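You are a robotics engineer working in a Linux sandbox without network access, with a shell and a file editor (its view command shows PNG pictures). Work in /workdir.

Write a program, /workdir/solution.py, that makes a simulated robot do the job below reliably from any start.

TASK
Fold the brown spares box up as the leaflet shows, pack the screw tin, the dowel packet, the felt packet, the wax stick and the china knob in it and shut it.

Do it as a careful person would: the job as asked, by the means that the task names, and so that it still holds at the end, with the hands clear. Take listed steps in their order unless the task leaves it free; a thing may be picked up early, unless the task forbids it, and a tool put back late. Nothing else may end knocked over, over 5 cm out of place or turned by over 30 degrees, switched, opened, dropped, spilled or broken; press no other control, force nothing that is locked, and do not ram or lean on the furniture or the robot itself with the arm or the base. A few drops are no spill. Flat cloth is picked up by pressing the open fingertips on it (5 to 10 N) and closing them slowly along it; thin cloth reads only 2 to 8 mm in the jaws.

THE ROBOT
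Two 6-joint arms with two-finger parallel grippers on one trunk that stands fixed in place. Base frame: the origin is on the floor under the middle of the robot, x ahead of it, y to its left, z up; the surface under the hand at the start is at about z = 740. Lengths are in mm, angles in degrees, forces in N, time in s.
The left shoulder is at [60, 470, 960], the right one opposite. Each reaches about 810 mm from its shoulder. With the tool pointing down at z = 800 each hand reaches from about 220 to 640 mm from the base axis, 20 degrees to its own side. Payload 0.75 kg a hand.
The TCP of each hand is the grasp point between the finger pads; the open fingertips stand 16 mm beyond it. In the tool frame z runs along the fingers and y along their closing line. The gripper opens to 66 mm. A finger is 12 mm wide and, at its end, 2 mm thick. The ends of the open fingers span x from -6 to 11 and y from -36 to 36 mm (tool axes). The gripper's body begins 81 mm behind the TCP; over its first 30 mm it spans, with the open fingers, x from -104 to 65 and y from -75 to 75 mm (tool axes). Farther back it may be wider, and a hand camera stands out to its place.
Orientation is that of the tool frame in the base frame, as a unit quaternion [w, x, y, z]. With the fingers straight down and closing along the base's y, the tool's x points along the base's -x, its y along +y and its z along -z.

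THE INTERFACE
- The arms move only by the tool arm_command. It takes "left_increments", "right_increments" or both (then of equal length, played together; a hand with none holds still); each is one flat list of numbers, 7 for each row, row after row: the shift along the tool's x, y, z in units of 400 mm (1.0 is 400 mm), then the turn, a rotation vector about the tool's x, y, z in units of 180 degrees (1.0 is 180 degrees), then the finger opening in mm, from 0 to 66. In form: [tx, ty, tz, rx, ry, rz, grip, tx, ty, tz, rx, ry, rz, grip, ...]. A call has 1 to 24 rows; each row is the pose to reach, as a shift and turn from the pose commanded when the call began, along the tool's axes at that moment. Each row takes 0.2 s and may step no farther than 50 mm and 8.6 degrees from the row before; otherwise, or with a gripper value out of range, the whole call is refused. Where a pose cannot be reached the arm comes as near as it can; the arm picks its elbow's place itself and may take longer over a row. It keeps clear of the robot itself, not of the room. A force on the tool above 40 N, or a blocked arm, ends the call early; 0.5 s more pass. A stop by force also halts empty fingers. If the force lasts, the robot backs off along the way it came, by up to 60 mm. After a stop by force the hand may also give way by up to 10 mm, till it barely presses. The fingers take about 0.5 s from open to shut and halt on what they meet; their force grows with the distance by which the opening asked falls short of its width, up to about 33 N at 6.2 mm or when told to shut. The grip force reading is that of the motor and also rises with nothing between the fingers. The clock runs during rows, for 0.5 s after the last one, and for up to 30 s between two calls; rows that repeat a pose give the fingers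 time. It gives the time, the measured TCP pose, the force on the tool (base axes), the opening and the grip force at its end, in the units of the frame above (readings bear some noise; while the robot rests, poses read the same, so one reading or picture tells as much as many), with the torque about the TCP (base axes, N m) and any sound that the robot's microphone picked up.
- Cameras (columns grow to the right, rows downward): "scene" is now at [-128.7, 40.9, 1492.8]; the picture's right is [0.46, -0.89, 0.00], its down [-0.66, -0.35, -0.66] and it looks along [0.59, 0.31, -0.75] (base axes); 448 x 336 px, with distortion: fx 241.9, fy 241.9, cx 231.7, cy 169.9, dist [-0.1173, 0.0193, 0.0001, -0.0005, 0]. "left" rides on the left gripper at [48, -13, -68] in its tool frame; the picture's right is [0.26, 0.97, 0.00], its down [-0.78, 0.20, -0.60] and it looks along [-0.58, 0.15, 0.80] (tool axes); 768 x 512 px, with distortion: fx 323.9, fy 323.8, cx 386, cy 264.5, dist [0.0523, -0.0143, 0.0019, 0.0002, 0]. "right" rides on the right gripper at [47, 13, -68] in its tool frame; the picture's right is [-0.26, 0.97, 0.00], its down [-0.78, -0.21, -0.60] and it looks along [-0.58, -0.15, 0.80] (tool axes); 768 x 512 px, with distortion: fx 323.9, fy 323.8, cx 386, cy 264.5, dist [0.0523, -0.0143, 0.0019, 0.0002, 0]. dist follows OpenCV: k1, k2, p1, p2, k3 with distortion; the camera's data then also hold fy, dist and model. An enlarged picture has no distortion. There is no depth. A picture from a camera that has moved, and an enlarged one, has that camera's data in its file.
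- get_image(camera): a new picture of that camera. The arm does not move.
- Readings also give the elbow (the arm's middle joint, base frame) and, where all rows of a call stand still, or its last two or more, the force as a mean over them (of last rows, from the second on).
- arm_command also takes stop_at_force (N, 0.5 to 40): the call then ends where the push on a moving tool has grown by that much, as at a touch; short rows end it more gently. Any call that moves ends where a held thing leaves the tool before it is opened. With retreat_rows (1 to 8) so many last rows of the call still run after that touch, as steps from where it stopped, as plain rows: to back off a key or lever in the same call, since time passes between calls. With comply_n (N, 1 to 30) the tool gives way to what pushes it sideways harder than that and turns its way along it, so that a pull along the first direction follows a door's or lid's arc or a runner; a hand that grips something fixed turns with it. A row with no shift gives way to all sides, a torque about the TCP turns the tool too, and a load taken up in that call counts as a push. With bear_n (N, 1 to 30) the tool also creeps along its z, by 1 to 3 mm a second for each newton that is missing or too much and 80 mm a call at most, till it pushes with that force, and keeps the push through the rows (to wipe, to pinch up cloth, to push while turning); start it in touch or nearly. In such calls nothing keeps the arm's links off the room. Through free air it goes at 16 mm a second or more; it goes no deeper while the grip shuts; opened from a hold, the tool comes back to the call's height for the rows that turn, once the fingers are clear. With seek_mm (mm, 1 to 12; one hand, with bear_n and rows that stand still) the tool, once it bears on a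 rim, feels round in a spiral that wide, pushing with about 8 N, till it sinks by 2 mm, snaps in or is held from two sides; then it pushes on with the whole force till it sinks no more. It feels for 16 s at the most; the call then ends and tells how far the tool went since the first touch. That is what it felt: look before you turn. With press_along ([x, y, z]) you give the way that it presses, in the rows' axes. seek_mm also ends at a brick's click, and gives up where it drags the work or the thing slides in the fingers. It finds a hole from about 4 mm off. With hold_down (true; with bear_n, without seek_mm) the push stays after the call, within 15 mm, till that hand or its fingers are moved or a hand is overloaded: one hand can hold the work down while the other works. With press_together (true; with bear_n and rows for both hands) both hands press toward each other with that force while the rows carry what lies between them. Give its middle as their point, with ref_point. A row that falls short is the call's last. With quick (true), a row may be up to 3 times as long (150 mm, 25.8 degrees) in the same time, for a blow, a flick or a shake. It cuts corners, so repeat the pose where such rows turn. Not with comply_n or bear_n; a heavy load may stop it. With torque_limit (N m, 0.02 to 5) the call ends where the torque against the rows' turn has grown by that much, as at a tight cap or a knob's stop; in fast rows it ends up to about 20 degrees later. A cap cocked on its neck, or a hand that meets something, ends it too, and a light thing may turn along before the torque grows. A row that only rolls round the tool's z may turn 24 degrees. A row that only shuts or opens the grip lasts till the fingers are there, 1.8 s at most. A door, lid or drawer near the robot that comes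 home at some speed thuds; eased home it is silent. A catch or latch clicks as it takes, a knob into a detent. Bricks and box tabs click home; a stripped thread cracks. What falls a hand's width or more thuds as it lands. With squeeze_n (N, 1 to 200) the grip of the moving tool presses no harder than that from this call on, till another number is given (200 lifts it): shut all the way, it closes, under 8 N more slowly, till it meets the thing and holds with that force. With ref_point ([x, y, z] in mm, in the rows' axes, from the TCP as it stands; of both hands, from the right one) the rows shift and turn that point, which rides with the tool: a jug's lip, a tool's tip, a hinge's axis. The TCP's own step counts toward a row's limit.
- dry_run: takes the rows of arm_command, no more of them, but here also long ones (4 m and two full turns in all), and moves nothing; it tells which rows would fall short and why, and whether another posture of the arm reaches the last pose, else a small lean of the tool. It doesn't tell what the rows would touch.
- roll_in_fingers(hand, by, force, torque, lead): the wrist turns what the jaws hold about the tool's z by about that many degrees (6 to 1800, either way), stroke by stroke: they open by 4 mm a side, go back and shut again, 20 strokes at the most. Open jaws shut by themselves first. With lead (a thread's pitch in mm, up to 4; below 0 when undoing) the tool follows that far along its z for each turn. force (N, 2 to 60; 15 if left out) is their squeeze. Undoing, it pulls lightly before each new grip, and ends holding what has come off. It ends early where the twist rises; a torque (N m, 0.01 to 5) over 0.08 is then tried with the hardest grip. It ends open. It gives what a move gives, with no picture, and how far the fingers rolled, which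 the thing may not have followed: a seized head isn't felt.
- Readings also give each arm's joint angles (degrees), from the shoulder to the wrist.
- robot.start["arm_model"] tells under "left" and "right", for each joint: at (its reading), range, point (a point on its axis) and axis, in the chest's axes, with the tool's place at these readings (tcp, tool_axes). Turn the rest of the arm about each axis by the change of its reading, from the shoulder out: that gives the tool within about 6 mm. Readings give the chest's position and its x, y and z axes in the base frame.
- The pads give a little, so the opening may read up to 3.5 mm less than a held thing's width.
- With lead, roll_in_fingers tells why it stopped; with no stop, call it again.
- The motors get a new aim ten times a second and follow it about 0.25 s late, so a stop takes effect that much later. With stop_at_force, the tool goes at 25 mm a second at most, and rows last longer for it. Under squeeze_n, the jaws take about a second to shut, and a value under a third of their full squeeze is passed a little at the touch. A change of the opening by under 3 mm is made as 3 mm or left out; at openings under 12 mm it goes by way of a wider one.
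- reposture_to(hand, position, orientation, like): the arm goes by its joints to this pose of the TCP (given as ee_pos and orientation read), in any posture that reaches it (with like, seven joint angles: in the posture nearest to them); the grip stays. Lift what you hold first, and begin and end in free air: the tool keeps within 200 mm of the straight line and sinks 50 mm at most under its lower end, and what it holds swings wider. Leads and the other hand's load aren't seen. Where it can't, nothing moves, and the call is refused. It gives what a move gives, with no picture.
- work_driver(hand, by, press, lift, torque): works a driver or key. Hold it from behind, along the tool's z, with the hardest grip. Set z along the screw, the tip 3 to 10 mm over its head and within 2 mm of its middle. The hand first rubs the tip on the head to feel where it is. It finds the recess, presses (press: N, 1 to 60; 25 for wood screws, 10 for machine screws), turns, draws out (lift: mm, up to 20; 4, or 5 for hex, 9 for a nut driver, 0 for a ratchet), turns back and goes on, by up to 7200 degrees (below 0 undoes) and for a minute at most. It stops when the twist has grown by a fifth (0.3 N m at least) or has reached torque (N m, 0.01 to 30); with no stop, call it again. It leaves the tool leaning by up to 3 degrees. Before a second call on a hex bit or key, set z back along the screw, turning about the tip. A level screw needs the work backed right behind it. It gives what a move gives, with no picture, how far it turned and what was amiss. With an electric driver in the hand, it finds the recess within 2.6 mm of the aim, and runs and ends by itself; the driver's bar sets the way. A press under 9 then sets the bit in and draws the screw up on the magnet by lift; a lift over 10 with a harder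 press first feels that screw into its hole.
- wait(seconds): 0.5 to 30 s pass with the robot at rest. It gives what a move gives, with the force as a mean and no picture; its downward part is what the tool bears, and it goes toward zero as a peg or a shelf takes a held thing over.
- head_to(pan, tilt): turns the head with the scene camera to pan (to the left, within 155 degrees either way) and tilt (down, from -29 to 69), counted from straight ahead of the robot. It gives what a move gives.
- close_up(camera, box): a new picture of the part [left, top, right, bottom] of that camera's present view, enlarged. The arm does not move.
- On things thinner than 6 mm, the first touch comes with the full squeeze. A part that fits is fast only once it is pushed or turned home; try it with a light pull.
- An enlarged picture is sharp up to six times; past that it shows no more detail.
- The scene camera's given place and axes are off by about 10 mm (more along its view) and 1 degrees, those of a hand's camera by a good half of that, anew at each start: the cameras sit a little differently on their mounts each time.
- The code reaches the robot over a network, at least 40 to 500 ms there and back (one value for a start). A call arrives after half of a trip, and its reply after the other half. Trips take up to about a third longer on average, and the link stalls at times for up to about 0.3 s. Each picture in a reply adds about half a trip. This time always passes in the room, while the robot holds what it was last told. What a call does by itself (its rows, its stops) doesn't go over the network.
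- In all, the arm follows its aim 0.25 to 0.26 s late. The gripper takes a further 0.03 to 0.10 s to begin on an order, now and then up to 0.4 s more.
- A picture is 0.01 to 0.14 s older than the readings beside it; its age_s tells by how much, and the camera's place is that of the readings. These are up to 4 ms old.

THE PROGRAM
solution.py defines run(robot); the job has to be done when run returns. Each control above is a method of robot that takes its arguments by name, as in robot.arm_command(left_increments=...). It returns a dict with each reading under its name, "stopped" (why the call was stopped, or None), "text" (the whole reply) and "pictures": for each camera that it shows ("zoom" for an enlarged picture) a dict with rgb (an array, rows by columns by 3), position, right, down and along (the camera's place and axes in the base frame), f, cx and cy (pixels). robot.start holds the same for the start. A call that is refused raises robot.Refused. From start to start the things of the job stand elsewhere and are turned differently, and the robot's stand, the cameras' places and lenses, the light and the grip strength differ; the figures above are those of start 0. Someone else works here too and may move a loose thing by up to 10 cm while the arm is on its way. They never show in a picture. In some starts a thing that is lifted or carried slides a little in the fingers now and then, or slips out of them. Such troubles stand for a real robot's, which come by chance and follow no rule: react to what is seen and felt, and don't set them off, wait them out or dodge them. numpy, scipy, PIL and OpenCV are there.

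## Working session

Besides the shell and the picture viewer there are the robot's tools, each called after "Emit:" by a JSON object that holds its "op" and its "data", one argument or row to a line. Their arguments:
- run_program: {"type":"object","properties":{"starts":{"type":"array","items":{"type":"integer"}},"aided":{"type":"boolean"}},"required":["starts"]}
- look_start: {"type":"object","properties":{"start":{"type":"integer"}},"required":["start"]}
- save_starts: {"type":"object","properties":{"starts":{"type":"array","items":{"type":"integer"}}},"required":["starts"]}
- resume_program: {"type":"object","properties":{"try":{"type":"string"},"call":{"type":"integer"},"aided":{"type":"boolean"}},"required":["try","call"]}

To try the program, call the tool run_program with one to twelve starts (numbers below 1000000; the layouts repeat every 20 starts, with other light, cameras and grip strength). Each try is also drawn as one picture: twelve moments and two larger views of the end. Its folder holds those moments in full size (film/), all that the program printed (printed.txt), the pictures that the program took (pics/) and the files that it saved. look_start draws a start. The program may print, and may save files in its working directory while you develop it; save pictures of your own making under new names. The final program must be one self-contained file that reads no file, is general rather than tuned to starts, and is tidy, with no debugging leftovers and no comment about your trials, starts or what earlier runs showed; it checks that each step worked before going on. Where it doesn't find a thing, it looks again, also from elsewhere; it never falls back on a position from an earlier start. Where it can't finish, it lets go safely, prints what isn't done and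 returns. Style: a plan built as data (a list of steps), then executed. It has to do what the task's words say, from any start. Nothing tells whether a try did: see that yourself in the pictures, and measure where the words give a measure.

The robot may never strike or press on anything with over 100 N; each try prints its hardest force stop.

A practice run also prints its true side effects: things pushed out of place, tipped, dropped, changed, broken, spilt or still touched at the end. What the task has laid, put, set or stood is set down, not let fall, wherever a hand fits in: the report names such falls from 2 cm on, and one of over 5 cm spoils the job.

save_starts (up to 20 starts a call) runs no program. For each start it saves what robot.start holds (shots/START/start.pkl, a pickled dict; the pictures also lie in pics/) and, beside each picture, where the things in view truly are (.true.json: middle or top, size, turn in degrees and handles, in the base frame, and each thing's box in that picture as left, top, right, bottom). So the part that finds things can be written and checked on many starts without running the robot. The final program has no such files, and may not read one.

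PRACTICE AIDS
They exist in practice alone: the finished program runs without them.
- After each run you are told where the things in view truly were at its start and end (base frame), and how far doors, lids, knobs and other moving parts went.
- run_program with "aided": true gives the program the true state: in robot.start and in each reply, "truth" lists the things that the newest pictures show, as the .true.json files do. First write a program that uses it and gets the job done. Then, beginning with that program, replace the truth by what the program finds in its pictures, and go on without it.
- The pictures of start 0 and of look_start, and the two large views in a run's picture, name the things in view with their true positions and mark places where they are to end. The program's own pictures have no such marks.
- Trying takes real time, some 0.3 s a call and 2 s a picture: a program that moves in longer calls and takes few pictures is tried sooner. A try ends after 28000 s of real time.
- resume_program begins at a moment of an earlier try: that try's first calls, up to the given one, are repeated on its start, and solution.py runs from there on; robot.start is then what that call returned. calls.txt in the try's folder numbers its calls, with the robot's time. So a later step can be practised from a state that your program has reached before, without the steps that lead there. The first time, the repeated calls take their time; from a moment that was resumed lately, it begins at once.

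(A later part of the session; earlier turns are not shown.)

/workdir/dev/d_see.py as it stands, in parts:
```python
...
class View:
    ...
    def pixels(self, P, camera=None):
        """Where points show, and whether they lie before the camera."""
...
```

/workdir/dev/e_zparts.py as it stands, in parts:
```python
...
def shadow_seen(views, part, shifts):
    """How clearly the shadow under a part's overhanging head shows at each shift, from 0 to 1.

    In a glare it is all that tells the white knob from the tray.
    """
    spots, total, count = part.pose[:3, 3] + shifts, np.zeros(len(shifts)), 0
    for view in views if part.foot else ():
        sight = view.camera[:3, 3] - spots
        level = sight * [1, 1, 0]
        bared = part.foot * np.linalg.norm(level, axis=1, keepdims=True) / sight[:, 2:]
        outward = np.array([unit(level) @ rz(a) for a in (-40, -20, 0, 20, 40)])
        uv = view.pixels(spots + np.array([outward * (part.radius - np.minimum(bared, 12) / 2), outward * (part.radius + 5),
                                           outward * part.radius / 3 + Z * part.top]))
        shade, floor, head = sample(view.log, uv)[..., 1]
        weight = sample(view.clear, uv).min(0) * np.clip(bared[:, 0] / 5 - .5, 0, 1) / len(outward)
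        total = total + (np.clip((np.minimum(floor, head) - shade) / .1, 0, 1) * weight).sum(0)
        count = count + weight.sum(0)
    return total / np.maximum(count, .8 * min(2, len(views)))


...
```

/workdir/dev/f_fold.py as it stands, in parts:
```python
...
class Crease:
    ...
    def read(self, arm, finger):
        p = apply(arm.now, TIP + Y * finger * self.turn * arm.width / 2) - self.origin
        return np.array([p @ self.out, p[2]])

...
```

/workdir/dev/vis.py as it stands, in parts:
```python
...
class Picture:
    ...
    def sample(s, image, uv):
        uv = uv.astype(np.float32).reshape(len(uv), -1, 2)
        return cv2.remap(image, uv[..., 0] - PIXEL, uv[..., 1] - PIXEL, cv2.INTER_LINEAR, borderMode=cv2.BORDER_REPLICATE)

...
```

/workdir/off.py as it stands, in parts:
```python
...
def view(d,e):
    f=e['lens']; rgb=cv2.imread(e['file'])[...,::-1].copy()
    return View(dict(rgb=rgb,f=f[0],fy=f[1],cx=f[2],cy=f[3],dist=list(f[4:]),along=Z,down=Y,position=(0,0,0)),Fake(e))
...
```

```bash
cd /workdir && cat dev/g_job.py && cat t43.py && cat offu.py && cat b.sh bf.py
```

```text
# ---------------------------------------------------------------- the job

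SIGHT = unit([-.21, .055, 1.085])
PARKED = {'left': pose(DOWN, (330, 560, 1080)), 'right': pose(DOWN, (350, -450, 1000))}
# Each view: the camera's place, the point looked at and the turn of the hand, about the middle of what is looked at.
CALIBRATION_VIEWS = [
    ((-120, 0, 330), (-60, 0), -15), ((-200, -60, 260), (20, 0), -15), ((50, 40, 260), (-90, 0), -15),
    ((0, -150, 300), (0, -100), 75), ((0, -230, 240), (0, -20), 75), ((-150, 60, 260), (20, 130), 75),
    ((20, 0, 300), (-10, 0), 140), ((-120, 120, 260), (0, 0), 140), ((-60, -170, 260), (0, 0), -150),
    ((-160, -50, 260), (20, -100), -105), ((0, 200, 280), (0, 140), -105), ((0, 250, 240), (0, 30), -105)]
BOX_VIEWS = [((-170, -50, 330), (-50, 0), -15), ((-10, 150, 320), (60, 60), -15), ((20, -190, 290), (0, -70), 75)]
TRAY_VIEWS = [((0, 160, 300), (0, 60), -105), ((-160, 40, 300), (-60, 15), -15), ((0, 200, 300), (0, 0), 75)]
PART_VIEWS = [((0, 50, 280), (0, 0), -105), ((-70, 0, 280), (0, 0), -15)]
OTHER_VIEWS = [((-160, 170, 330), (0, 0), 120), ((-160, 120, 330), (-60, 50), -60), ((-120, -90, 360), (0, 0), 30)]
ROLLED = dict.fromkeys(('front wall', 'wall top', 'inner wall', 'left side', 'right side',
                        'left front ear', 'right front ear'), 90)
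HALF_ROLLED = {'front wall': 58, 'wall top': 50, 'inner wall': 60}
AJAR = {'back wall': 42, 'lid': 25}
SHUT = {'back wall': 90, 'lid': 90, 'lid flap': 88, 'left lid wing': 90, 'right lid wing': 90}


def view_pose(arm, eye, target, turn):
    """The hand's pose that shows the target in the part of the picture that the fingers leave free."""
    R = rz(turn) @ DOWN
    now, wanted = R @ SIGHT, unit(target - eye)
    R = from_rotvec(unit(np.cross(now, wanted)) * math.degrees(math.acos(min(1, now @ wanted)))) @ R
    return at(R, arm.mount[:3, 3], eye)


def views_of(box, name):
    """Views from outside that show best how far a panel is folded, the best one first."""
    _, _, way, outline = PANELS[name]
    middle = apply(inv(box.pose) @ box.panels()[name], (*np.mean(outline, 0), 0))
    for lean, far, turn in itertools.product((28, 15, 0, -20), (270, 220), (-15, 165) if way[0] else (75, -105)):
        back = np.array([*(np.array(way) * cs(lean)[1]), cs(lean)[0]])
        yield middle + far * back, (middle - middle[2] * back)[:2], turn


class Job:
    """The steps of the job. Each looks at what it has done, tries again if need be, and tells whether it worked."""

    def __init__(self, robot):
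        self.robot = robot
        self.arm = Arm(robot, 'left')
        self.box = self.first = self.edge = self.tray = self.tray_home = None
        self.loose, self.parts = set(), {}

    def picture(self):
        self.arm.wait(.5)
        return View(self.robot.get_image(camera='left')['pictures']['left'], self.arm)

    def pictures_from(self, origin, spots):
        for eye, target, turn in spots:
            T = view_pose(self.arm, apply(origin, eye), apply(origin, (*target, 0)), turn + yaw_of(origin))
            if self.arm.room(T) > 3 and self.attempt(Arm.travel, T, OPEN, min(T[2, 3], TABLE + 190)):
                yield self.picture()

    def attempt(self, move, *args):
        """Makes a move, or backs out of it where it is stopped. Tells whether it ran to its end."""
        try:
            move(self.arm, *args)
            return True
        except (Trouble, self.robot.Refused) as trouble:
            print(f'Backing off from {move.__name__}: {trouble}')
            self.arm.let_go()
            return False

    def work(self, move, name, *args):
        """Makes a move across a crease, with the hand set as suits the arm's joints best."""
        best, crease = -99, None
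        for tilt, turn in itertools.product((0, 5, -5, 10, -10), (1, -1)):
            if best < 25 - 1.5 * abs(tilt):
                trial = Crease(self.box, name, turn, tilt)
                score = min(25, Ghost(self.arm).rehearse(move, trial, *args)) - 1.5 * abs(tilt)
                if score > best:
                    best, crease = score, trial
        if crease:
            stance(crease, best)
            self.attempt(move, crease, *args)
        else:
            print(f'The {name} is out of reach')

    def find_blank(self):
        Arm(self.robot, 'right').swing(PARKED['right'])
        scene = View(self.robot.start['pictures']['scene'])
        for pan in (20, 40, 30):
            self.box, found = find_blank(scene)
            if found > .4:
                self.edge = table_edge(scene, self.box) - self.box.x
                return True
            self.arm.swing(PARKED['left'])
            self.robot.head_to(pan=pan, tilt=52)
            scene = View(self.robot.get_image(camera='scene')['pictures']['scene'])
        return False

    def fit_camera(self, view):
        """Finds how the camera sits on the hand."""
        grips = [view]
        for opening in (45, 25):
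            self.arm.path([(self.arm.aim, opening)], hold=4)
            grips.append(self.picture())
        self.arm.path([(self.arm.aim, OPEN)], hold=3)
        self.arm.mount = fit_mount('left', grips)

    def calibrate(self):
        """Fits the errors of the arm's readings to views of the flat blank from all round."""
        for reach in (90, 160, 160):
            self.arm.offset, self.arm.shift, views = np.zeros(6), np.zeros(3), []
            for view in self.pictures_from(pose(np.eye(3), apply(self.box.pose, (0, 60, 0))), CALIBRATION_VIEWS):
                if not views:
                    self.fit_camera(view)
                    self.box = search_place([view], self.box, reach, np.arange(-reach / 9, reach / 9 + 1, 2), 5)
                views.append(view)
                self.box, _ = refine(views, self.box, (30, 18, 10, 6, 3) if len(views) < 6 else (8, 4), arm=self.arm)
            self.box, found = refine(views, self.box, (4, 3, 2), arm=self.arm)
            note(self.arm, 'calibrated %.2f' % found)
            if found > .62:
                self.first, self.edge = self.box, self.edge + self.box.x
                return True
        return False

    def look(self, ranges=None, v=0, guesses=()):
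        """Finds the box again. ranges holds the creases that were just worked, with the angles that they may have.

        Each guess holds angles that may have changed all at once; the pictures decide between them and the old ones.
        """
        ranges, views = ranges or {}, []
        self.loose |= set(ranges)
        for name in list(ranges)[:'back wall' not in ranges]:
            views += itertools.islice(self.pictures_from(self.box.pose, views_of(self.box, name)), 1)
        for spots in (BOX_VIEWS, OTHER_VIEWS):
            views += self.pictures_from(self.box.pose @ pose(np.eye(3), (0, v, 0)), spots)
            box, found = max((track(views, self.box.folded(guess), ranges, self.loose) for guess in ({}, *guesses)),
                             key=lambda result: result[1])
            seen(self, views, box, found, ranges)
            if found > .5:
                self.box = box
                return
        raise Trouble('the box does not look as it should')

    def centre(self, dy, within):
        """Slides the box by a standing wall to where there is room round it, if it has strayed from there."""
        rolled = min(self.box['front wall'], self.box['inner wall']) > 80
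        walls = ['front wall'] if rolled else [name for name in ('left side', 'right side') if self.box[name] > 58]
        goal = (self.edge + 180, self.first.y + dy, 0)

        def near(limit):
            return (math.dist(goal[:2], (self.box.x, self.box.y)) < limit and goal[0] - self.box.x < 10 + limit / 4
                    and abs(self.box.yaw) < 3 + limit / 6)
        for choice in (0, 0, -1, -1):
            if near(within) or not walls:
                break
            far_first = bool(goal[0] - self.box.x > 12)
            self.work(slide, sorted(walls, reverse=far_first)[choice], self.box.placed(*goal))
            self.box = self.box.placed(*goal)
            self.look()
        return near(within + 20)

    def bend(self, name, top):
        """Starts a flat panel, or folds a raised one toward top, and sees how far it has sprung back."""
        start = self.box[name]
        self.centre(-50 if 'lid' in name else 20, 12 if start < 7 and 'left' in name else 30)
        if start < 7:
            self.work(lift, name)
        else:
            self.work(squeeze, name, self.box[name], top)
        if 'side' in name and start > 40:
            self.loose |= set(ears_of(name))
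        self.look({name: (-3, min(100, 42 + 1.5 * start))}, 190 if 'lid' in name else 0)

    def raise_flap(self, name, top, least):
        """Bends a panel over and over till it stays at the least angle."""
        for _ in range(12):
            if self.box[name] >= least:
                return True
            self.bend(name, top + 5 * (self.box[name] > least - 9))
        return self.box[name] >= least - 5

    def raise_side(self, name):
        """A side will stand upright once it has been folded so far that its ears have been bent back a little."""
        top = 153 if 'left' in name else 163
        for _ in range(14):
            if 'left' in name and self.box.x - self.edge < 155 and self.box['right side'] < 58:
                return False
            if self.box[name] > 76:
                if self.box[name] > 91 or np.mean([self.box[ear] for ear in ears_of(name)]) < -10:
                    return True
                top += 2
            self.bend(name, top)
        return self.box[name] > 80

    def raise_sides(self):
        """The left side is put off while it lies too near the robot; the right one then serves to draw the box away."""
        left = self.box.x - self.edge > 180 and self.raise_side('left side')
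        return self.raise_side('right side') and (left or self.raise_side('left side')) and self.centre(20, 20)

    def fold_ear(self, name, top, least):
        for _ in range(4):
            if self.box[name] >= least:
                return True
            if self.centre(20, 35):
                self.attempt(sweep_ear, self.box, name, top)
                self.look({name: (-51, 99)})
        return self.box[name] >= 50

    def square_side(self, name):
        """Sets a side upright again that its ear has pushed outward."""
        for _ in range(2):
            if self.box[name] >= 85:
                return True
            self.work(squeeze, name, self.box[name], 95)
            self.look({name: (40, 100)})
        return self.box[name] >= 80

    def roll_front(self):
        """Rolls the front wall over. It is fast when it stays upright and its tabs have clicked."""
        clicks = self.arm.clicks
        for _ in range(4):
            self.centre(20, 45)
            turned_down = self.box['front wall'] + self.box['wall top'] + self.box['inner wall'] > 205
            self.work(pinch_again if turned_down else roll_over, 'front wall')
            self.loose = {'left back ear', 'right back ear'}
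            if self.arm.clicks == clicks:
                self.look({'front wall': (40, 92), 'inner wall': (0, 120), 'left side': (70, 92), 'right side': (70, 92)},
                          guesses=(HALF_ROLLED, ROLLED))
            else:
                self.box = self.box.folded(ROLLED)
                self.look()
            if self.box['front wall'] > 82:
                self.box = self.box.folded(ROLLED)
                self.work(press_roll, 'front wall')
            if self.arm.clicks > clicks:
                return True
        return False

    def crease_back(self):
        """Creases the back wall till the lid stands off the table, and seats the front wall again after the strain."""
        for _ in range(4):
            self.centre(20, 14)
            self.work(tip_up, 'front wall')
            self.look({'back wall': (0, 70), 'lid': (-3, 24)})
            if self.box['back wall'] > 18:
                self.work(press_roll, 'front wall')
                return True
        return False

    def others(self, name):
        """What else stands round a part."""
        return [part for part in self.parts.values() if part.name != name] + [self.tray, walls_of(self.box)]

    def survey(self):
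        """Finds the tray and the parts that are still on it or near it."""
        near, views = self.tray or Part('tray', self.first.x - 10, self.first.y - 360), []
        wanted = [name for name in SPOTS if name not in self.parts or not lies_in(self.parts[name], self.box)]
        for spots, least in ((TRAY_VIEWS, .65), (OTHER_VIEWS, .45)):
            views += self.pictures_from(pose(np.eye(3), near.pose[:3, 3]), spots)
            if not views:
                continue
            self.tray, sure = find_tray(views, near, 160)
            near = self.tray if sure > .5 else near
            self.parts = {name: part for name, part in self.parts.items() if name not in wanted}
            for name in wanted:
                part, found = find_part(views, Part(name, near.x, near.y), 240, self.others(name))
                seen_part(self, views, part, found)
                if found > least:
                    self.parts[name] = part
            seen_part(self, views, self.tray, sure)
            if sure > .5 and len(self.parts) == len(SPOTS):
                return True
        return False

    def seek(self, name):
        """Finds a part round the place where it should be, and else wherever it is."""
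        near, views = self.parts[name], []
        for spots, reach, least in ((PART_VIEWS, 45, .62), (OTHER_VIEWS, 210, .45)):
            views += self.pictures_from(pose(np.eye(3), near.pose[:3, 3]), spots)
            part, sure = find_part(views, near, reach, self.others(name)) if views else (near, 0)
            seen_part(self, views, part, sure)
            if sure > least:
                self.parts[name] = part
                return True
        del self.parts[name]
        return self.survey()

    def shift_tray(self, shift):
        tray = self.tray
        self.attempt(slide_tray, tray, shift, list(self.parts.values()) + [walls_of(self.box)])
        self.tray = tray.placed(tray.x + shift[0], tray.y + shift[1], tray.yaw)
        return self.survey()

    def move_part(self, arm, part, grasp, opening):
        """Takes a part to the box, if it is still where it was seen. One that is far off is only brought nearer."""
        arm.travel(moved(grasp, Z * 75), opening, TABLE + 150)
        view = self.picture()
        there = search_place([view], part, 6, [0], 1)
        seen_part(self, [view], there, outline_seen([view], there))
        if part_seen([view], there) < .5:
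            return
        grasp = moved(grasp, there.pose[:3, 3] - part.pose[:3, 3])
        if -grasp[2, 2] < cs(17)[0]:
            goal = nearer_spot(part.placed(part.x, part.y, bearing(grasp[:2, 1]) - 90), self.others(part.name))
        else:
            goal = free_spot(part, self.box, [other for other in self.parts.values() if lies_in(other, self.box)])
        try:
            pick_up(arm, part, grasp, opening)
            carry(arm, grasp, setting_down(grasp, goal), walls_of(self.box))
        finally:
            self.parts[part.name] = part.placed(*apply(arm.now, TIP)[:2], goal.yaw)

    def pack(self, name):
        """Puts a part into the box. Where it lies too far off, the tray is drawn nearer first."""
        for _ in range(6):
            part = self.parts[name]
            if lies_in(part, self.box):
                return True
            grasp = best_grasp(self.arm, part, self.others(name), 10 if self.tray_home is None else 35)
            if grasp:
                self.attempt(self.move_part, part, *grasp)
                found = self.seek(name)
            else:
                self.tray_home = self.tray_home or self.tray
                found = self.shift_tray(tray_shift(self.tray, self.box, self.edge))
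            if not found:
                return False
        return lies_in(self.parts[name], self.box)

    def return_tray(self):
        home = (self.tray_home or self.tray).pose[:3, 3]
        for _ in range(3):
            if math.dist(home, self.tray.pose[:3, 3]) < 15:
                break
            self.shift_tray(home - self.tray.pose[:3, 3])
        return math.dist(home, self.tray.pose[:3, 3]) < 45

    def check_load(self):
        """Where the box has moved since the parts were laid in, finds them anew and packs what lies beside it."""
        before = self.box
        self.look()
        if gap(before.pose, self.box.pose)[0] < 15:
            return True
        return all(self.seek(name) for name in SPOTS) and all(self.pack(name) for name in SPOTS)

    def shut(self):
        self.look()
        for _ in range(5):
            if self.box['back wall'] + self.box['lid'] > 160:
                self.work(press_lid, 'back wall')
            else:
                self.centre(20, 45)
                self.work(shut_lid, 'back wall')
            self.loose = set()
            self.look({'back wall': (15, 96), 'lid': (0, 96)}, guesses=(AJAR, SHUT))
            if self.box['back wall'] > 84 and self.box['back wall'] + self.box['lid'] > 171:
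                return True
        return False

    def park(self):
        return any(self.attempt(Arm.travel, PARKED['left']) for _ in range(2))


PLAN = [
    ('find the blank', Job.find_blank),
    ('calibrate the arm', Job.calibrate),
    ('raise the sides', Job.raise_sides),
    ('fold the left back ear in', Job.fold_ear, 'left back ear', 148, 74),
    ('fold the right back ear in', Job.fold_ear, 'right back ear', 148, 74),
    ('fold the left front ear in', Job.fold_ear, 'left front ear', 148, 72),
    ('fold the right front ear in', Job.fold_ear, 'right front ear', 148, 72),
    ('crease the top of the front wall', Job.raise_flap, 'wall top', 150, 80),
    ('raise the front wall', Job.raise_flap, 'front wall', 115, 55),
    ('square the left side', Job.square_side, 'left side'),
    ('square the right side', Job.square_side, 'right side'),
    ('roll the front wall over the ears', Job.roll_front),
    ('crease the flap', Job.raise_flap, 'lid flap', 122, 64),
    ('crease the left wing', Job.raise_flap, 'left lid wing', 150, 85),
    ('crease the right wing', Job.raise_flap, 'right lid wing', 150, 85),
    ('crease the back wall', Job.crease_back),
    ('find the parts', Job.survey),
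    *((f'pack the {name}', Job.pack, name) for name in SPOTS),
    ('check that all is in the box', Job.check_load),
    ('put the tray back', Job.return_tray),
    ('shut the lid', Job.shut),
    ('take the hand away', Job.park),
]


from offu import *
d='runs/136_start514'; arm,box,f=calib(d)
P=pics(d); V=[mkview(arm,p) for p in P[-6:]]; z=np.zeros((1,3))
for n in (3,6):
    views=V[:n]; tray=Part('tray',391,159,-86.5); t=time.time()
    part,found=find_part(views,Part('china knob',tray.x,tray.y),240,[tray,Part('walls',448,426,-1)]); print('knob',part.x,part.y,found, outline_seen(views,part),shadow_seen(views,part,z),[shadow_seen([v],part,z)[0].round(2) for v in views],time.time()-t)
    g=grid(240,3); k=Part('china knob',tray.x,tray.y); s=shadow_seen(views,k,g); ps=place_scores(views,k,g,3)/20; far=np.linalg.norm(g+k.pose[:3,3]-[442,83,744],axis=1)>15
    print('shadow true/false',s[~far].max(),s[far].max(),'place',ps[~far].max(),ps[far].max())
for n,w in (('1393',50),('1415',56),('1436',38)):
    v=mkview(arm,d+'/pics/%s_left.png'%n,w); k=search_place([v],Part('china knob',472,-55),12,[0],1); print(n,k.x,k.y,outline_seen([v],k),shadow_seen([v],k,z))
from off import *
import json
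GIVEN=[MOUNT['left']]
def pics(d):
    return sorted(glob.glob(d+'/pics/*_left.png'),key=lambda p:int(os.path.basename(p).split('_')[0]))
def raw(p):
    j=json.load(open(p[:-4]+'.json')); j['rgb']=cv2.imread(p)[...,::-1].copy(); return j
class U(Arm):
    def __init__(s): s.name='left'; s.offset=np.zeros(6); s.shift=np.zeros(3); s.mount=MOUNT['left']
def mkview(arm,p,width=66):
    j=raw(p); T=pose(frame(j['along'],j['down']),j['position'])@inv(GIVEN[0]); arm.q=ik('left',T); arm.width=width
    v=View(j,arm); v.file=p; return v
def calib(d):
    arm=U(); c=d+'/cal.pkl'
    if os.path.exists(c):
        arm.offset,arm.shift,arm.mount,b,f=pickle.load(open(c,'rb')); return arm,Box(*b),f
    P=pics(d); box,_=find_blank(View(raw(d+'/pics/000_scene.png')))
    arm.mount=fit_mount('left',[mkview(arm,p,w) for p,w in zip(P[1:4],(66,45,25))])
    views=[]
    for p in [P[1]]+P[4:14]:
        v=mkview(arm,p)
        if not views: box=search_place([v],box,90,np.arange(-10,11,2),5)
        views.append(v); box,_=refine(views,box,(30,18,10,6,3) if len(views)<6 else (8,4),arm=arm)
    box,f=refine(views,box,(4,3,2),arm=arm)
    pickle.dump((arm.offset,arm.shift,arm.mount,(box.x,box.y,box.yaw),f),open(c,'wb')); return arm,box,f
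#!/bin/bash
cd /workdir; cat dev/[a-h]_*.py dev/x.py > solution.py; python3 -m py_compile solution.py
import glob,re
s=''.join(open(p).read().rstrip('\n')+'\n\n\n' for p in sorted(glob.glob('/workdir/dev/[a-g]_*.py'))+['/workdir/dev/z_run.py'])
s=re.sub(r'^ *(note|seen|seen_part|stance)\(.*\n','',s,flags=re.M)
s=re.sub(r'\n{4,}','\n\n\n',s).rstrip('\n')+'\n'
open('/workdir/solution.py','w').write(s); compile(s,'s','exec')
print(len(s.splitlines()),'lines; longest',max(map(len,s.splitlines())))
```

```bash
cd /workdir && cp old/final_e.py solution.py && cat off.py && grep -n "def sample" -A8 dev/*_*.py && cat dev/d_see.py
```

```text
from lib import *; use('a_base.py','b_arm.py','c_box.py','d_see.py','e_track.py','e_zparts.py'); import time
SHORT = {n: ''.join(w[0] for w in n.split()) + ('d' if n == 'lid' else '') for n in NAMES}
class Fake(Arm):
    def __init__(s,e): s.name=e['hand']; s.offset,s.shift,s.mount,s.q,s.width=e['offset'],e['shift'],e['mount'],e['q'],e['width']
def load(run,start='*'):
    d=glob.glob(f'/workdir/runs/{run:03d}_start{start}')[0]; L=pickle.load(open(d+'/log.pkl','rb'))
    P=sorted(glob.glob(d+'/pics/*_left.png')+glob.glob(d+'/pics/*_right.png'),key=lambda p:int(os.path.basename(p).split('_')[0]))
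    for e,p in zip([e for e in L if e['kind']=='view'][::-1],P[::-1]): e['file']=p
    return d,{e['call']:e for e in L if e['kind']=='view'},[e for e in L if e['kind']=='look'],L
def view(d,e):
    f=e['lens']; rgb=cv2.imread(e['file'])[...,::-1].copy()
    return View(dict(rgb=rgb,f=f[0],fy=f[1],cx=f[2],cy=f[3],dist=list(f[4:]),along=Z,down=Y,position=(0,0,0)),Fake(e))
mk=lambda d: Box(d['x'],d['y'],d['yaw'],d['angles'])
def draw(v,boxes,cols=((255,0,0),(0,160,255))):
    im=v.rgb.copy()
    for b,c in zip(boxes,cols):
        for p in seen_edges(v,b)[2]: cv2.circle(im,tuple(int(round(a)) for a in p),1,c,-1)
    return im
def show(ims,out='v/m.png',cols=3,w=512):
    ims=[cv2.resize(i,(w,int(w*i.shape[0]/i.shape[1])),interpolation=cv2.INTER_AREA) for i in ims]
    while len(ims)%cols: ims.append(ims[0]*0)
    cv2.imwrite(out,np.vstack([np.hstack(ims[i:i+cols]) for i in range(0,len(ims),cols)])[...,::-1])
def diff(b,t,seen=None,lim=3):
    return '%.0f %.0f %.1f '%(b.x-t.x,b.y-t.y,b.yaw-t.yaw)+' '.join('%s%s %.0f/%.0f'%(SHORT[n],'' if seen is None or n in seen else '?',b[n],t[n]) for n in HINGES if abs(b[n]-t[n])>lim)
dev/d_see.py:7:def sample(image, uv):
dev/d_see.py-8-    grid = uv.astype(np.float32).reshape(len(uv), -1, 2)
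dev/d_see.py-9-    values = cv2.remap(image, grid[..., 0], grid[..., 1], cv2.INTER_LINEAR, borderMode=cv2.BORDER_CONSTANT)
dev/d_see.py-10-    return values.reshape(uv.shape[:-1] + image.shape[2:])
dev/d_see.py-11-
dev/d_see.py-12-
dev/d_see.py-13-def finger_corners(width, sign, back):
dev/d_see.py-14-    """The corners, in the tool frame, of a finger's last so many mm."""
dev/d_see.py-15-    half = width / 2 + .04
# ---------------------------------------------------------------- pictures

def blurred(image, sigma):
    return cv2.GaussianBlur(image, (0, 0), sigma)


def sample(image, uv):
    grid = uv.astype(np.float32).reshape(len(uv), -1, 2)
    values = cv2.remap(image, grid[..., 0], grid[..., 1], cv2.INTER_LINEAR, borderMode=cv2.BORDER_CONSTANT)
    return values.reshape(uv.shape[:-1] + image.shape[2:])


def finger_corners(width, sign, back):
    """The corners, in the tool frame, of a finger's last so many mm."""
    half = width / 2 + .04
    return np.array([[x, sign * y, 16 - d] for d in (0, back) for x, y in (
        (8.4 + .2 * d, half + 1.63 + .44 * d), (8.4 + .2 * d, half + .098 * d),
        (-1.7 - .356 * d, half + .098 * d), (-1.7 - .356 * d, half + 1.63 + .44 * d))])


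class View:
    """A picture with the pose of its camera. For a hand's camera that pose follows from the arm's calibration."""

    def __init__(self, picture, arm=None):
        self.rgb, self.arm = picture['rgb'], arm
        self.lens = (picture['f'], picture.get('fy', picture['f']), picture['cx'], picture['cy'], *picture['dist'][:4])
        self.given = pose(frame(picture['along'], picture['down']), picture['position'])
        self.correction = np.zeros(6)
        self.log = np.log(blurred(self.rgb.astype(np.float32), .8) + 12)
        covered = cv2.morphologyEx((self.rgb.max(2) < 75).astype(np.uint8), cv2.MORPH_OPEN, np.ones((15, 15), np.uint8))
        if arm:
            self.q, self.width = arm.q.copy(), arm.width
            self.cover_fingers(covered)
        self.clear = 1 - cv2.dilate(covered, np.ones((9, 9), np.uint8)).astype(np.float32)
        self.maps = {0: self.edge_maps()}

    @property
    def camera(self):
        return (self.arm.true(self.q) @ self.arm.mount if self.arm else self.given) @ nudge(self.correction)

    def pixels(self, P, camera=None):
        """Where points show, and whether they lie before the camera."""
        P = apply(inv(self.camera if camera is None else camera), P)
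        fx, fy, cx, cy, k1, k2, p1, p2 = self.lens
        z = np.maximum(P[..., 2], 1.0)
        x, y = P[..., 0] / z, P[..., 1] / z
        r = np.minimum(x * x + y * y, 2.6)
        k = 1 + k1 * r + k2 * r * r
        uv = np.stack([fx * (x * k + 2 * p1 * x * y + p2 * (r + 2 * x * x)) + cx,
                       fy * (y * k + p1 * (r + 2 * y * y) + 2 * p2 * x * y) + cy], -1)
        return np.clip(uv, -3000, 3000)

    def cover_fingers(self, covered):
        for sign in (-1, 1):
            knuckle = np.array([[x, sign * (self.width / 2 + y), z] for y in (4, 27)
                                for x, z in ((22, -36), (30, -48), (-24, -40), (-28, -60), (26, -58))])
            for C in (finger_corners(self.width, sign, 55), knuckle):
                P = np.concatenate([C + (c - C) * f for c in C for f in (0, .25, .5)])
                P = P[apply(inv(self.arm.mount), P)[:, 2] > 8]
                cv2.fillConvexPoly(covered, cv2.convexHull(self.pixels(P, self.arm.mount).astype(np.int32)), 1)

    def edge_maps(self):
        """Smoothed fields of the sharp edges: from card toward table, and (as doubled angles) of any kind."""
        fine, soft = (np.stack([cv2.Sobel(blurred(self.log, sigma), cv2.CV_32F, *order, scale=1 / 8)
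                                for order in ((1, 0), (0, 1))], 2) for sigma in (.7, 4))

        def weight(strength, wide, faint):
            sharp = np.maximum(strength - .8 * wide, 0)
            return (sharp ** 2 / (sharp ** 2 + faint ** 2) / (strength + 1e-6))[..., None]
        less_brown = np.float32([-1, .72, .38])
        outline = fine @ less_brown * weight(*(np.linalg.norm(g @ less_brown, axis=2) for g in (fine, soft)), .004)
        gx, gy = fine[:, :, 0], fine[:, :, 1]
        strength, wide = (np.sqrt((g * g).sum((2, 3))) for g in (fine, soft))
        doubled = np.dstack([dot(gx, gx) - dot(gy, gy), 2 * dot(gx, gy)]) / (strength[..., None] + 1e-6)
        lines = doubled * weight(strength, wide, .016)
        return np.dstack([outline, lines]) * self.clear[..., None]

    def smoothed(self, sigma):
        if sigma not in self.maps:
            self.maps[sigma] = blurred(self.maps[0], sigma) * math.hypot(1, sigma / 1.2)
        return self.maps[sigma]

    def nearest_edge(self, uv, normal, reach, signed):
        """For each point, how far along its normal the likeliest edge lies, and whether there is one."""
        steps = np.arange(-reach - 2, reach + 2.1, .5)
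        line = uv[:, None] + normal[:, None] * steps[:, None]
        slope = 2 * gaussian_filter1d(sample(self.log, line), 1.5, axis=1, order=1)
        strength = np.where(signed[:, None], slope @ [-2.5, 1.8, 1], np.linalg.norm(slope, axis=2) / 1.8)
        strength[cv2.erode(sample(self.clear, line), np.ones((1, 9), np.uint8)) < 1] = 0
        peak = (strength > np.roll(strength, 1, 1)) & (strength >= np.roll(strength, -1, 1)) & (np.abs(steps) <= reach)
        k = (peak * np.minimum(strength, .06) * np.exp(-.7 * (steps / reach) ** 2)).argmax(1).clip(1, len(steps) - 2)
        a, b, c = (strength[np.arange(len(uv)), k + i] for i in (-1, 0, 1))
        found = peak[np.arange(len(uv)), k] & (b > .012) & (a != 0) & (c != 0)
        return steps[k] + .25 * (a - c) / np.minimum(a - 2 * b + c, -1e-6), found


def finger_outline(width, mount):
    """Points on the outline of the fingers as their camera sees them, and the outline's direction there."""
    points, ways = [], []
    for sign in (-1, 1):
        C = finger_corners(width, sign, 40)
        P = apply(inv(mount), C)
        xy = (P[:, :2] / P[:, 2:]).astype(np.float32)
        hull = cv2.convexHull(xy, returnPoints=False)[:, 0]
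        for a, b in zip(hull, np.roll(hull, -1)):
            if min(a, b) < 4:
                n = int(np.linalg.norm(xy[a] - xy[b]) * (108 if max(a, b) < 4 else 40))
                points += [C[a] + (C[b] - C[a]) * f for f in np.linspace(0, 1, n + 2)[1:-1]]
                ways += [unit(C[b] - C[a])] * n
    return np.array(points), np.array(ways)


def finger_edges(view, mount, reach):
    """Outline points of the fingers, with the places and normals of the dark edges found for them."""
    P, D = finger_outline(view.width, mount)
    uv = view.pixels(P, mount)
    normal = unit(view.pixels(P + .2 * D, mount) - uv)[:, ::-1] * [1, -1]
    steps = np.arange(-reach - 2, reach + 2.1, .5)
    line = np.exp(sample(view.log, uv[:, None] + normal[:, None] * steps[:, None])).mean(2)
    slope = np.where(np.roll(line, 6, 1) < 105, 2 * gaussian_filter1d(line, 2, axis=1, order=1), 0)[:, 4:-4]
    k = slope.argmax(1)
    inside = ((uv > reach + 8) & (uv < np.array(view.rgb.shape[1::-1]) - reach - 8)).all(1)
    i = np.flatnonzero((slope.max(1) > 8) & inside & (k > 0) & (k < slope.shape[1] - 1))
    a, b, c = (slope[i, k[i] + j] for j in (-1, 0, 1))
    offset = steps[4:-4][k[i]] + .25 * (a - c) / np.minimum(a - 2 * b + c, -1e-6)
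    return P[i], uv[i] + normal[i] * offset[:, None], normal[i]


def fit_mount(name, views):
    """How the camera truly sits on the hand, from where the fingers show at several openings."""
    x, spread = np.zeros(6), np.array([.8, .8, .8, 8, 8, 20])
    for reach in (40, 25, 12, 6, 3):
        found = [finger_edges(view, MOUNT[name] @ nudge(x), reach) for view in views]

        def misses(x):
            mount = MOUNT[name] @ nudge(x)
            return np.concatenate([dot(view.pixels(P, mount) - uv, normal)
                                   for view, (P, uv, normal) in zip(views, found)] + [x / spread])
        x = least_squares(misses, x, loss='cauchy', f_scale=reach / 5).x
    return MOUNT[name] @ nudge(x)
```

```bash
cd /workdir && cat dev/f_zpack.py && cat dev/z_run.py && cat dev/h_dev.py dev/x.py
```

```text
# ---------------------------------------------------------------- packing

GRASP_HEIGHT = TABLE + TRAY_FLOOR + 1.5
OVER_PARTS, OVER_WALLS = 36, 66
GENTLE_GRIP = 8
# Where each part goes in the box, with its length toward the lid.
SPOTS = {'screw tin': (-38, 36), 'dowel packet': (46, 31), 'felt packet': (-43, -40), 'wax stick': (2, 0),
         'china knob': (45, -44)}


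def walls_of(box):
    return Part('walls', box.x, box.y, box.yaw)


def clearance(T, opening, things):
    """The least level distance between the fingers and the things that stand as high as they do."""
    corners = [finger_corners(opening, sign, back)[4:] for sign in (-1, 1) for back in (0, 5, 12, 20, 35, 52)]
    P = apply(T, np.concatenate(corners + [(C + np.roll(C, 1, 0)) / 2 for C in corners]))
    return min([thing.distance(P)[P[:, 2] < thing.pose[2, 3] + thing.top + 2].min(initial=99) for thing in things] + [99])


def reaches_down(arm, T):
    return arm.room(T, moved(T, Z * (OVER_WALLS + 10))) > 4


def best_grasp(arm, part, things, most_pitch):
    """The hand's pose and opening that take the part across its width, as upright and as clear of the rest as can be."""
    turns = range(0, 360, 15 if part.round else 90 if part.length == part.width else 180)
    options = []
    for turn, pitch, spare in itertools.product(turns, range(-most_pitch, most_pitch + 1, 5), (16, 9)):
        R = rz(part.yaw + turn) @ ry(pitch) @ DOWN
        T, opening = at(R, TIP, (part.x, part.y, GRASP_HEIGHT + .1 * abs(pitch))), min(OPEN, part.width + spare)
        twist = abs(wrapped(part.yaw + turn + 50))
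        if twist < 100 and reaches_down(arm, T):
            room = clearance(T, opening, things)
            options.append((3 * min(room, 4) + spare / 2 - abs(pitch) / 2 - twist / 40, T, opening))
    return max(options, key=lambda option: option[0])[1:] if options else None


def free_spot(part, box, packed):
    """The part as it should lie in the box: at its own spot, or else at the nearest one that is free."""
    def cost(spot):
        there = part.placed(*apply(box.pose, spot)[:2], box.yaw - 90)
        hand = at(rz(there.yaw) @ DOWN, TIP, (there.x, there.y, GRASP_HEIGHT))
        room = min([clearance(hand, part.width + 8, packed)]
                   + [64 - abs(spot[0]) - part.width / 2, 61 - abs(spot[1]) - part.length / 2]
                   + [other.distance(there.ring()).min() for other in packed]
                   + [there.distance(other.ring()).min() for other in packed])
        return math.dist(spot[:2], SPOTS[part.name]) - 40 * min(room, 0), there
    return min(map(cost, grid(88, 4) + (*SPOTS[part.name], 0)), key=lambda result: result[0])[1]


def nearer_spot(part, things):
    """The part at a free place that is better to reach."""
    def cost(there):
        room = min(thing.distance(there.ring()).min() for thing in things)
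        return np.linalg.norm(there.pose[:3, 3] - shoulder('left')) - 30 * min(room, 16)
    return min((part.placed(part.x + dx, part.y + dy, part.yaw) for dx, dy, _ in grid(60, 6) + (-50, 70, 0)), key=cost)


def lies_in(part, box):
    """Whether the part is in the box and out of the way of the lid's wings and flap."""
    return (np.abs(apply(inv(box.pose), part.ring())[:, :2]) < (82, 69)).all()


def setting_down(grasp, goal):
    """The hand's pose that sets what it took at the grasp down as the goal lies."""
    R = rz(goal.yaw + 90 - bearing(grasp[:2, 1])) @ grasp[:3, :3]
    return at(R, TIP, (goal.x, goal.y, apply(grasp, TIP)[2] - 1))


def pick_up(arm, part, grasp, opening):
    """From above the grasp: goes down, closes gently and lifts the part over the others."""
    arm.path([(moved(grasp, Z * 30), opening)], mm=15, hold=0)
    arm.path([grasp], mm=8)
    if arm.now[2, 3] > grasp[2, 3] + 6:
        raise Trouble(f'the fingers met something above the {part.name}')
    arm.close(grasp, GENTLE_GRIP)
    note(arm, 'held%.0f' % arm.width)
    if arm.width < 12:
        raise Trouble(f'the {part.name} is not between the fingers')
    arm.carrying = True


def carry(arm, grasp, goal, walls):
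    """Takes what is held to the goal, as low as the way allows, and sets it down."""
    held, way = arm.width, [blend(grasp, goal, f) for f in np.linspace(0, 1, 17)]
    near = np.array([walls.distance(T[:3, 3]) < 75 for T in way])
    arm.path([moved(T, Z * (OVER_WALLS if high else OVER_PARTS)) for T, high in zip(way, near)], mm=20, hold=0)
    if arm.width < held - 8:
        raise Slipped('the hand is empty')
    arm.path([moved(goal, Z * 12)], mm=12, hold=0)
    arm.path([goal], mm=4)
    arm.carrying = False
    arm.path([(goal, min(OPEN, arm.width + 10))], hold=3, squeeze_n=FULL_GRIP)
    arm.path([moved(goal, Z * 25), moved(goal, Z * 90)], mm=12, hold=0)


def tray_shift(tray, box, edge):
    """How far the tray can be drawn toward the left shoulder before the table ends or the box is in the way."""
    def gain(shift):
        ring = tray.ring() + shift
        free = ring[:, 0].min() > min(edge + 15, tray.ring()[:, 0].min() - 1) and ring[:, 1].max() < box.y - HALF_V - 35
        return -np.linalg.norm(tray.pose[:3, 3] + shift - shoulder('left')) - .2 * np.linalg.norm(shift) - 999 * (not free)
    return max(grid(70, 5) + (-60, 70, 0), key=gain)


def slide_tray(arm, tray, shift, things):
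    """Slides the tray by its rim, held where the pull goes most nearly through its middle."""
    options = []
    for turn, along in itertools.product(range(0, 360, 90), range(-100, 101, 5)):
        half, out = np.roll([tray.length / 2, tray.width / 2], turn // 90), rz(tray.yaw + turn)
        arm_of = out @ (half[0] - 2, along, 0)
        T = at(rz(wrapped(tray.yaw + turn + 140, 180) - 50) @ DOWN, TIP, (*(tray.pose[:3, 3] + arm_of)[:2], GRASP_HEIGHT - .8))
        if abs(along) < half[1] - 20 and reaches_down(arm, T) and reaches_down(arm, moved(T, shift)):
            room = min(clearance(T, 20, things), 5)
            options.append((20 * room - np.linalg.norm(np.cross(arm_of, unit(shift))), T))
    if not options:
        raise Trouble("the tray's rim is out of reach")
    T = max(options, key=lambda option: option[0])[1]
    arm.travel(moved(T, Z * 40), 20)
    arm.path([T], mm=8, squeeze_n=FULL_GRIP)
    arm.close(T, FULL_GRIP)
    note(arm, 'rim%.1f' % arm.width)
    arm.path([moved(T, shift)], mm=10)
    arm.path([(arm.aim, 20)], hold=2)
    arm.rise(70)


def run(robot):
    job, todo = Job(robot), list(PLAN)
    try:
        while todo:
            _, step, *args = todo[0]
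            if not step(job, *args):
                break
            del todo[0]
    except Exception as trouble:
        print(f'Stopped: {trouble}')
    if todo:
        job.attempt(Arm.let_go)
        job.park()
        print('Not done: ' + ', '.join(what for what, *_ in todo))
    else:
        print('The box is folded, packed and shut.')
import pickle
np.set_printoptions(precision=1, suppress=True, linewidth=200)
def truth(r): return {t['name'].replace('brown spares box ', ''): t for t in r.get('truth', [])}
ANG = dict.fromkeys(HINGES, 0.0); GAUGE = [np.eye(4)]; LOG = []; SHOWN = {}; VERBOSE = []; MAXLOOK = 0
SHORT = {n: ''.join(w[0] for w in n.split()) + ('d' if n == 'lid' else '') for n in NAMES}
def true_box(T):
    for n, t in T.items():
        if n in ANG and 'now' in t: ANG[n] = t['now']
    PP = Box(0, 0, 0, ANG).panels(); A = []; W = []
    if 'brown spares box' in T: A.append((0, 0, 0)); W.append(T['brown spares box']['centre'])
    for n, t in T.items():
        if n in ANG and 'pivot' in t:
            par, a, way, poly = PANELS[n]
            if all(p in T for p in lineage(par)[:-1]) and 'ear' not in n and 'wing' not in n:
                A.append(apply(PP[n], (a[0], 0, 0) if way[0] else (0, a[1], 0))); W.append(t['pivot'])
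    if not A: return None
    A, W = np.array(A, float)[:, :2], np.array(W, float)[:, :2]; a, w = A - A.mean(0), W - W.mean(0)
    yaw = bearing([(a * w).sum(), (a[:, 0] * w[:, 1] - a[:, 1] * w[:, 0]).sum()]) if len(A) > 1 else T.get('brown spares box', {}).get('yaw', 0)
    B = pose(rz(yaw), (*(W.mean(0) - rz(yaw)[:2, :2] @ A.mean(0)), 741.4))
    for hidden, child in (('front wall', 'wall top'), ('back wall', 'lid')):
        if hidden not in T and child in T:
            q = apply(inv(B), T[child]['pivot']); ANG[hidden] = bearing([abs(q[1]) - 81.6, q[2]])
    B = GAUGE[0] @ B
    return Box(B[0, 3], B[1, 3], yaw_of(B), ANG)
def changes(b):
    out = ' '.join('%s=%.0f' % (SHORT[n], a) for n, a in b.angles.items() if abs(a - SHOWN.get(n, 0)) > 2.5)
    SHOWN.update({n: a for n, a in b.angles.items() if abs(a - SHOWN.get(n, 0)) > 2.5}); return out
def stance(c, best):
    if c.tilt or best < 15: print('[t%d m%.0f]' % (c.tilt, best + 1.5 * abs(c.tilt)), end='')
def note(arm, tag):
    if arm.robot is None: return
    b = true_box(truth(arm.reply)) if 'truth' in arm.reply else None
    if tag.startswith('.') and not any(tag.startswith(v) for v in VERBOSE): return
    heard = 'click ' if 'click' in arm.reply['text'] else ''
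    if any(tag.startswith(v) for v in VERBOSE): print(tag, 'w%.0f' % arm.width, 'F%.0f' % np.linalg.norm(arm.force), b and 'y%.0f' % b.y, heard, end='')
    else: print(tag, heard, end='')
    if b and VERBOSE and (any(tag.startswith(v) for v in VERBOSE) or tag[:4] in ('sq15', 'sq16', 'sq11', 'pinc')): print('(%s)' % changes(b), end=' ')
def flat(o):
    if isinstance(o, Box): return ('Box', o.x, o.y, o.yaw, o.angles)
    if isinstance(o, Part): return ('Part', o.name, o.x, o.y, o.yaw)
    if isinstance(o, dict): return {k: flat(v) for k, v in o.items()}
    return o.copy() if isinstance(o, (set, list)) else o
def unflat(o):
    if isinstance(o, tuple) and o[0] in ('Box', 'Part'): return globals()[o[0]](*o[1:])
    if isinstance(o, dict): return {k: unflat(v) for k, v in o.items()}
    return o
def dump(job):
    return dict(arm=dict(vars(job.arm), reply=None, robot=None), job=flat({k: v for k, v in vars(job).items() if k not in ('robot', 'arm')}), gauge=GAUGE[0], ang=dict(ANG), calls=CALLS[0])
CALLS = [0]
class Done(Exception): pass
class Counted:
    def __init__(s, robot): s.r = robot; s.start = robot.start; s.Refused = robot.Refused
    def __getattr__(s, n):
        def call(**kw): CALLS[0] += 1; return getattr(s.r, n)(**kw)
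        return call
_heed = Arm.heed
def heed(self, reply):
    import traceback
    if reply['stopped'] and 'held thing' in reply['stopped']: print('~%s' % [f.name[:7] + str(f.lineno) for f in traceback.extract_stack()[:-1] if f.name not in ('path', 'send', 'bear', 'close', 'rise')][-1], end=' ')
    elif reply['stopped']:
        print('STOP', [(f.name, f.lineno) for f in traceback.extract_stack()[-6:-2] if f.name not in ('path', 'send', 'attempt')], 'extra%.0f' % self.extra_press, self.force, np.array(reply['left_ft_force']), end=' ')
    return _heed(self, reply)
Arm.heed = heed
_picture = Job.picture
def picture(self):
    v = _picture(self); arm = self.arm; v.call = CALLS[0]; v.truth = {}
    if 'truth' in self.robot.start: arm.wait(.5); v.truth = truth(arm.reply)
    LOG.append(dict(kind='view', call=v.call, hand=arm.name, q=v.q, width=v.width, lens=v.lens, truth=v.truth, offset=arm.offset, shift=arm.shift, mount=arm.mount)); return v
Job.picture = picture
EST = dict.fromkeys(HINGES, 0.0)
LOOKS = [0]
def seen(job, views, box, found, ranges):
    LOOKS[0] += 1
    if MAXLOOK and LOOKS[0] > MAXLOOK: raise Trouble('stop')
    T = {}
    for w in views: T.update(w.truth)
    b = true_box(T) if T else None
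    LOG.append(dict(kind='look', calls=[w.call for w in views], prior=vars(job.box), true=vars(b or box), est=vars(box), ranges=ranges, loose=set(job.loose), seen=list(T), state=dump(job)))
    out = ' '.join('%s=%.0f' % (SHORT[n], a) for n, a in box.angles.items() if abs(a - EST[n]) > 3.5 or n in ranges); EST.update({n: a for n, a in box.angles.items() if abs(a - EST[n]) > 3.5 or n in ranges})
    if math.dist((box.x, box.y), (job.box.x, job.box.y)) > 8 or abs(box.yaw - job.box.yaw) > 3: out += ' B%+.0f%+.0f%+.0f' % (box.x - job.box.x, box.y - job.box.y, box.yaw - job.box.yaw)
    if found < .7: out += ' q%.2f' % found
    if b:
        bad = ' '.join('%s:%.0f/%.0f' % (SHORT[n], box[n], b[n]) for n in HINGES if n in T and abs(box[n] - b[n]) > (4 if n in ranges else 9) and not ('front ear' in n and n not in ranges))
        if math.dist((box.x, box.y), (b.x, b.y)) > 3: bad += ' xy%.0f,%.0f' % (box.x - b.x, box.y - b.y)
        if bad: out += ' ERR ' + bad
    print('>' + out, end='| ')
def seen_part(job, views, part, sure):
    T = {}
    for w in views: T.update(w.truth)
    t = T.get(part.name if part.name != 'tray' else 'flat grey tray'); e = t and math.dist(apply(GAUGE[0], t['centre'])[:2], (part.x, part.y))
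    LOG.append(dict(kind='part', calls=[w.call for w in views], est=flat(part), sure=sure, true=t))
    print('%s%.1f%s' % (part.name[:2], sure, ' ERR%.0f' % e if t and e > 5 else ''), end=' ')
def run(robot):
    job = Job(Counted(robot)); start = 0
    if RESUME:
        s = [e for e in pickle.load(open('/workdir/runs/%s/log.pkl' % RESUME[0], 'rb')) if e['kind'] == 'step' and e['i'] == RESUME[1]][0]; start = s['i']; CALLS[0] = s['calls']
        if 'arms' in s:
            s['arm'] = s['arms'][0]; mk = lambda d: ('Box', d['x'], d['y'], d['yaw'], d['angles']); s['job'] = dict(box=mk(s['box']), first=mk(s['first']), edge=s['edge'], loose={'left back ear', 'right back ear', 'back wall', 'lid', 'lid flap', 'left lid wing', 'right lid wing'})
        vars(job.arm).update(s['arm'], robot=job.robot, reply=robot.start); vars(job).update(unflat(s['job']))
        GAUGE[0] = s['gauge']; ANG.update(s['ang'])
        if len(RESUME) > 2:
            k = [e for e in pickle.load(open('/workdir/runs/%s/log.pkl' % RESUME[0], 'rb')) if e['kind'] == 'look'][RESUME[2]]; d = k['est']
            if 'state' in k: vars(job).update(unflat(k['state']['job']))
            job.box = Box(d['x'], d['y'], d['yaw'], d['angles']); job.loose = k['loose']; ANG.update(k['true']['angles']); CALLS[0] = k['calls'][-1] + 1
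            job.arm.take(robot.start); job.arm.aim_q = job.arm.q; job.arm.grip = OPEN; job.arm.swing(job.arm.aim)
        SHOWN.update(ANG); EST.update(job.box.angles)
    try:
        for i, (what, step, *args) in list(enumerate(PLAN))[start:STOP]:
            LOG.append(dict(kind='step', i=i, **dump(job))); print('\n%d@%d' % (i, CALLS[0]), end=' ')
            try: ok = step(job, *args)
            except (Trouble, robot.Refused, Done) as e: ok = False; print('RAISED', e)
            if what == 'calibrate the arm' and 'truth' in robot.start:
                T = {}
                for e in LOG: T.update(e.get('truth', {}))
                b = true_box(T); GAUGE[0] = job.box.pose @ inv(b.pose)
            if not ok: print('FAILED', what); break
        else: LOG.append(dict(kind='step', i=i + 1, **dump(job))); print('\n%d@%d' % (i + 1, CALLS[0]))
    finally: pickle.dump(LOG, open('log.pkl', 'wb'))
RESUME=('136_start502',15); STOP=None; VERBOSE=['tipped','.stage']; MAXLOOK=0
_cb=Job.crease_back
def cb(job):
    job.look(); return _cb(job)
PLAN[15]=(PLAN[15][0],cb)
```

```bash
cd /workdir && python3 - <<'E'
p='dev/e_zparts.py'
s=open(p).read()
old=s[s.index("        uv = view.pixels(spots + np.array([outward"):s.index("        total = total + (np.clip((np.minimum(floor")]
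new='''        arcs = [view.pixels(spots + outward * radius + Z * height) for radius, height in (
            (part.radius - np.minimum(bared, 12) / 2, 0), (part.radius + 5, 0), (part.radius / 3, part.top))]
        shade, floor, head = (sample(view.log, uv)[..., 1] for uv in arcs)
        weight = np.min([sample(view.clear, uv) for uv in arcs], 0) * np.clip(bared[:, 0] / 5 - .5, 0, 1) / len(outward)
'''
s=s.replace(old,new)
open(p,'w').write(s)
E
time python3 t43.py
```

```text
knob 307.0 260.0 0.4230769230769231 0.4230769230769231 [0.01] [np.float64(0.01), np.float64(0.0), np.float64(0.01)] 0.4696650505065918
shadow true/false 1.0 0.8203598022460938 place 1.723664878176559 1.8033110955502802
knob 456.0 267.0 0.3972602739726027 0.3972602739726027 [0.] [np.float64(0.0), np.float64(0.01), np.float64(0.0), np.float64(0.0), np.float64(0.0), np.float64(0.01)] 0.811051607131958
shadow true/false 1.0 0.9166666666666667 place 2.874026423868303 2.9027805222098113
1393 471.0 -44.0 0.46153846153846156 [0.]
1415 477.0 -61.0 0.8076923076923077 [0.47]
1436 465.0 -48.0 0.44 [0.]
real	0m4.029s
user	0m3.951s
sys	0m0.334s
```

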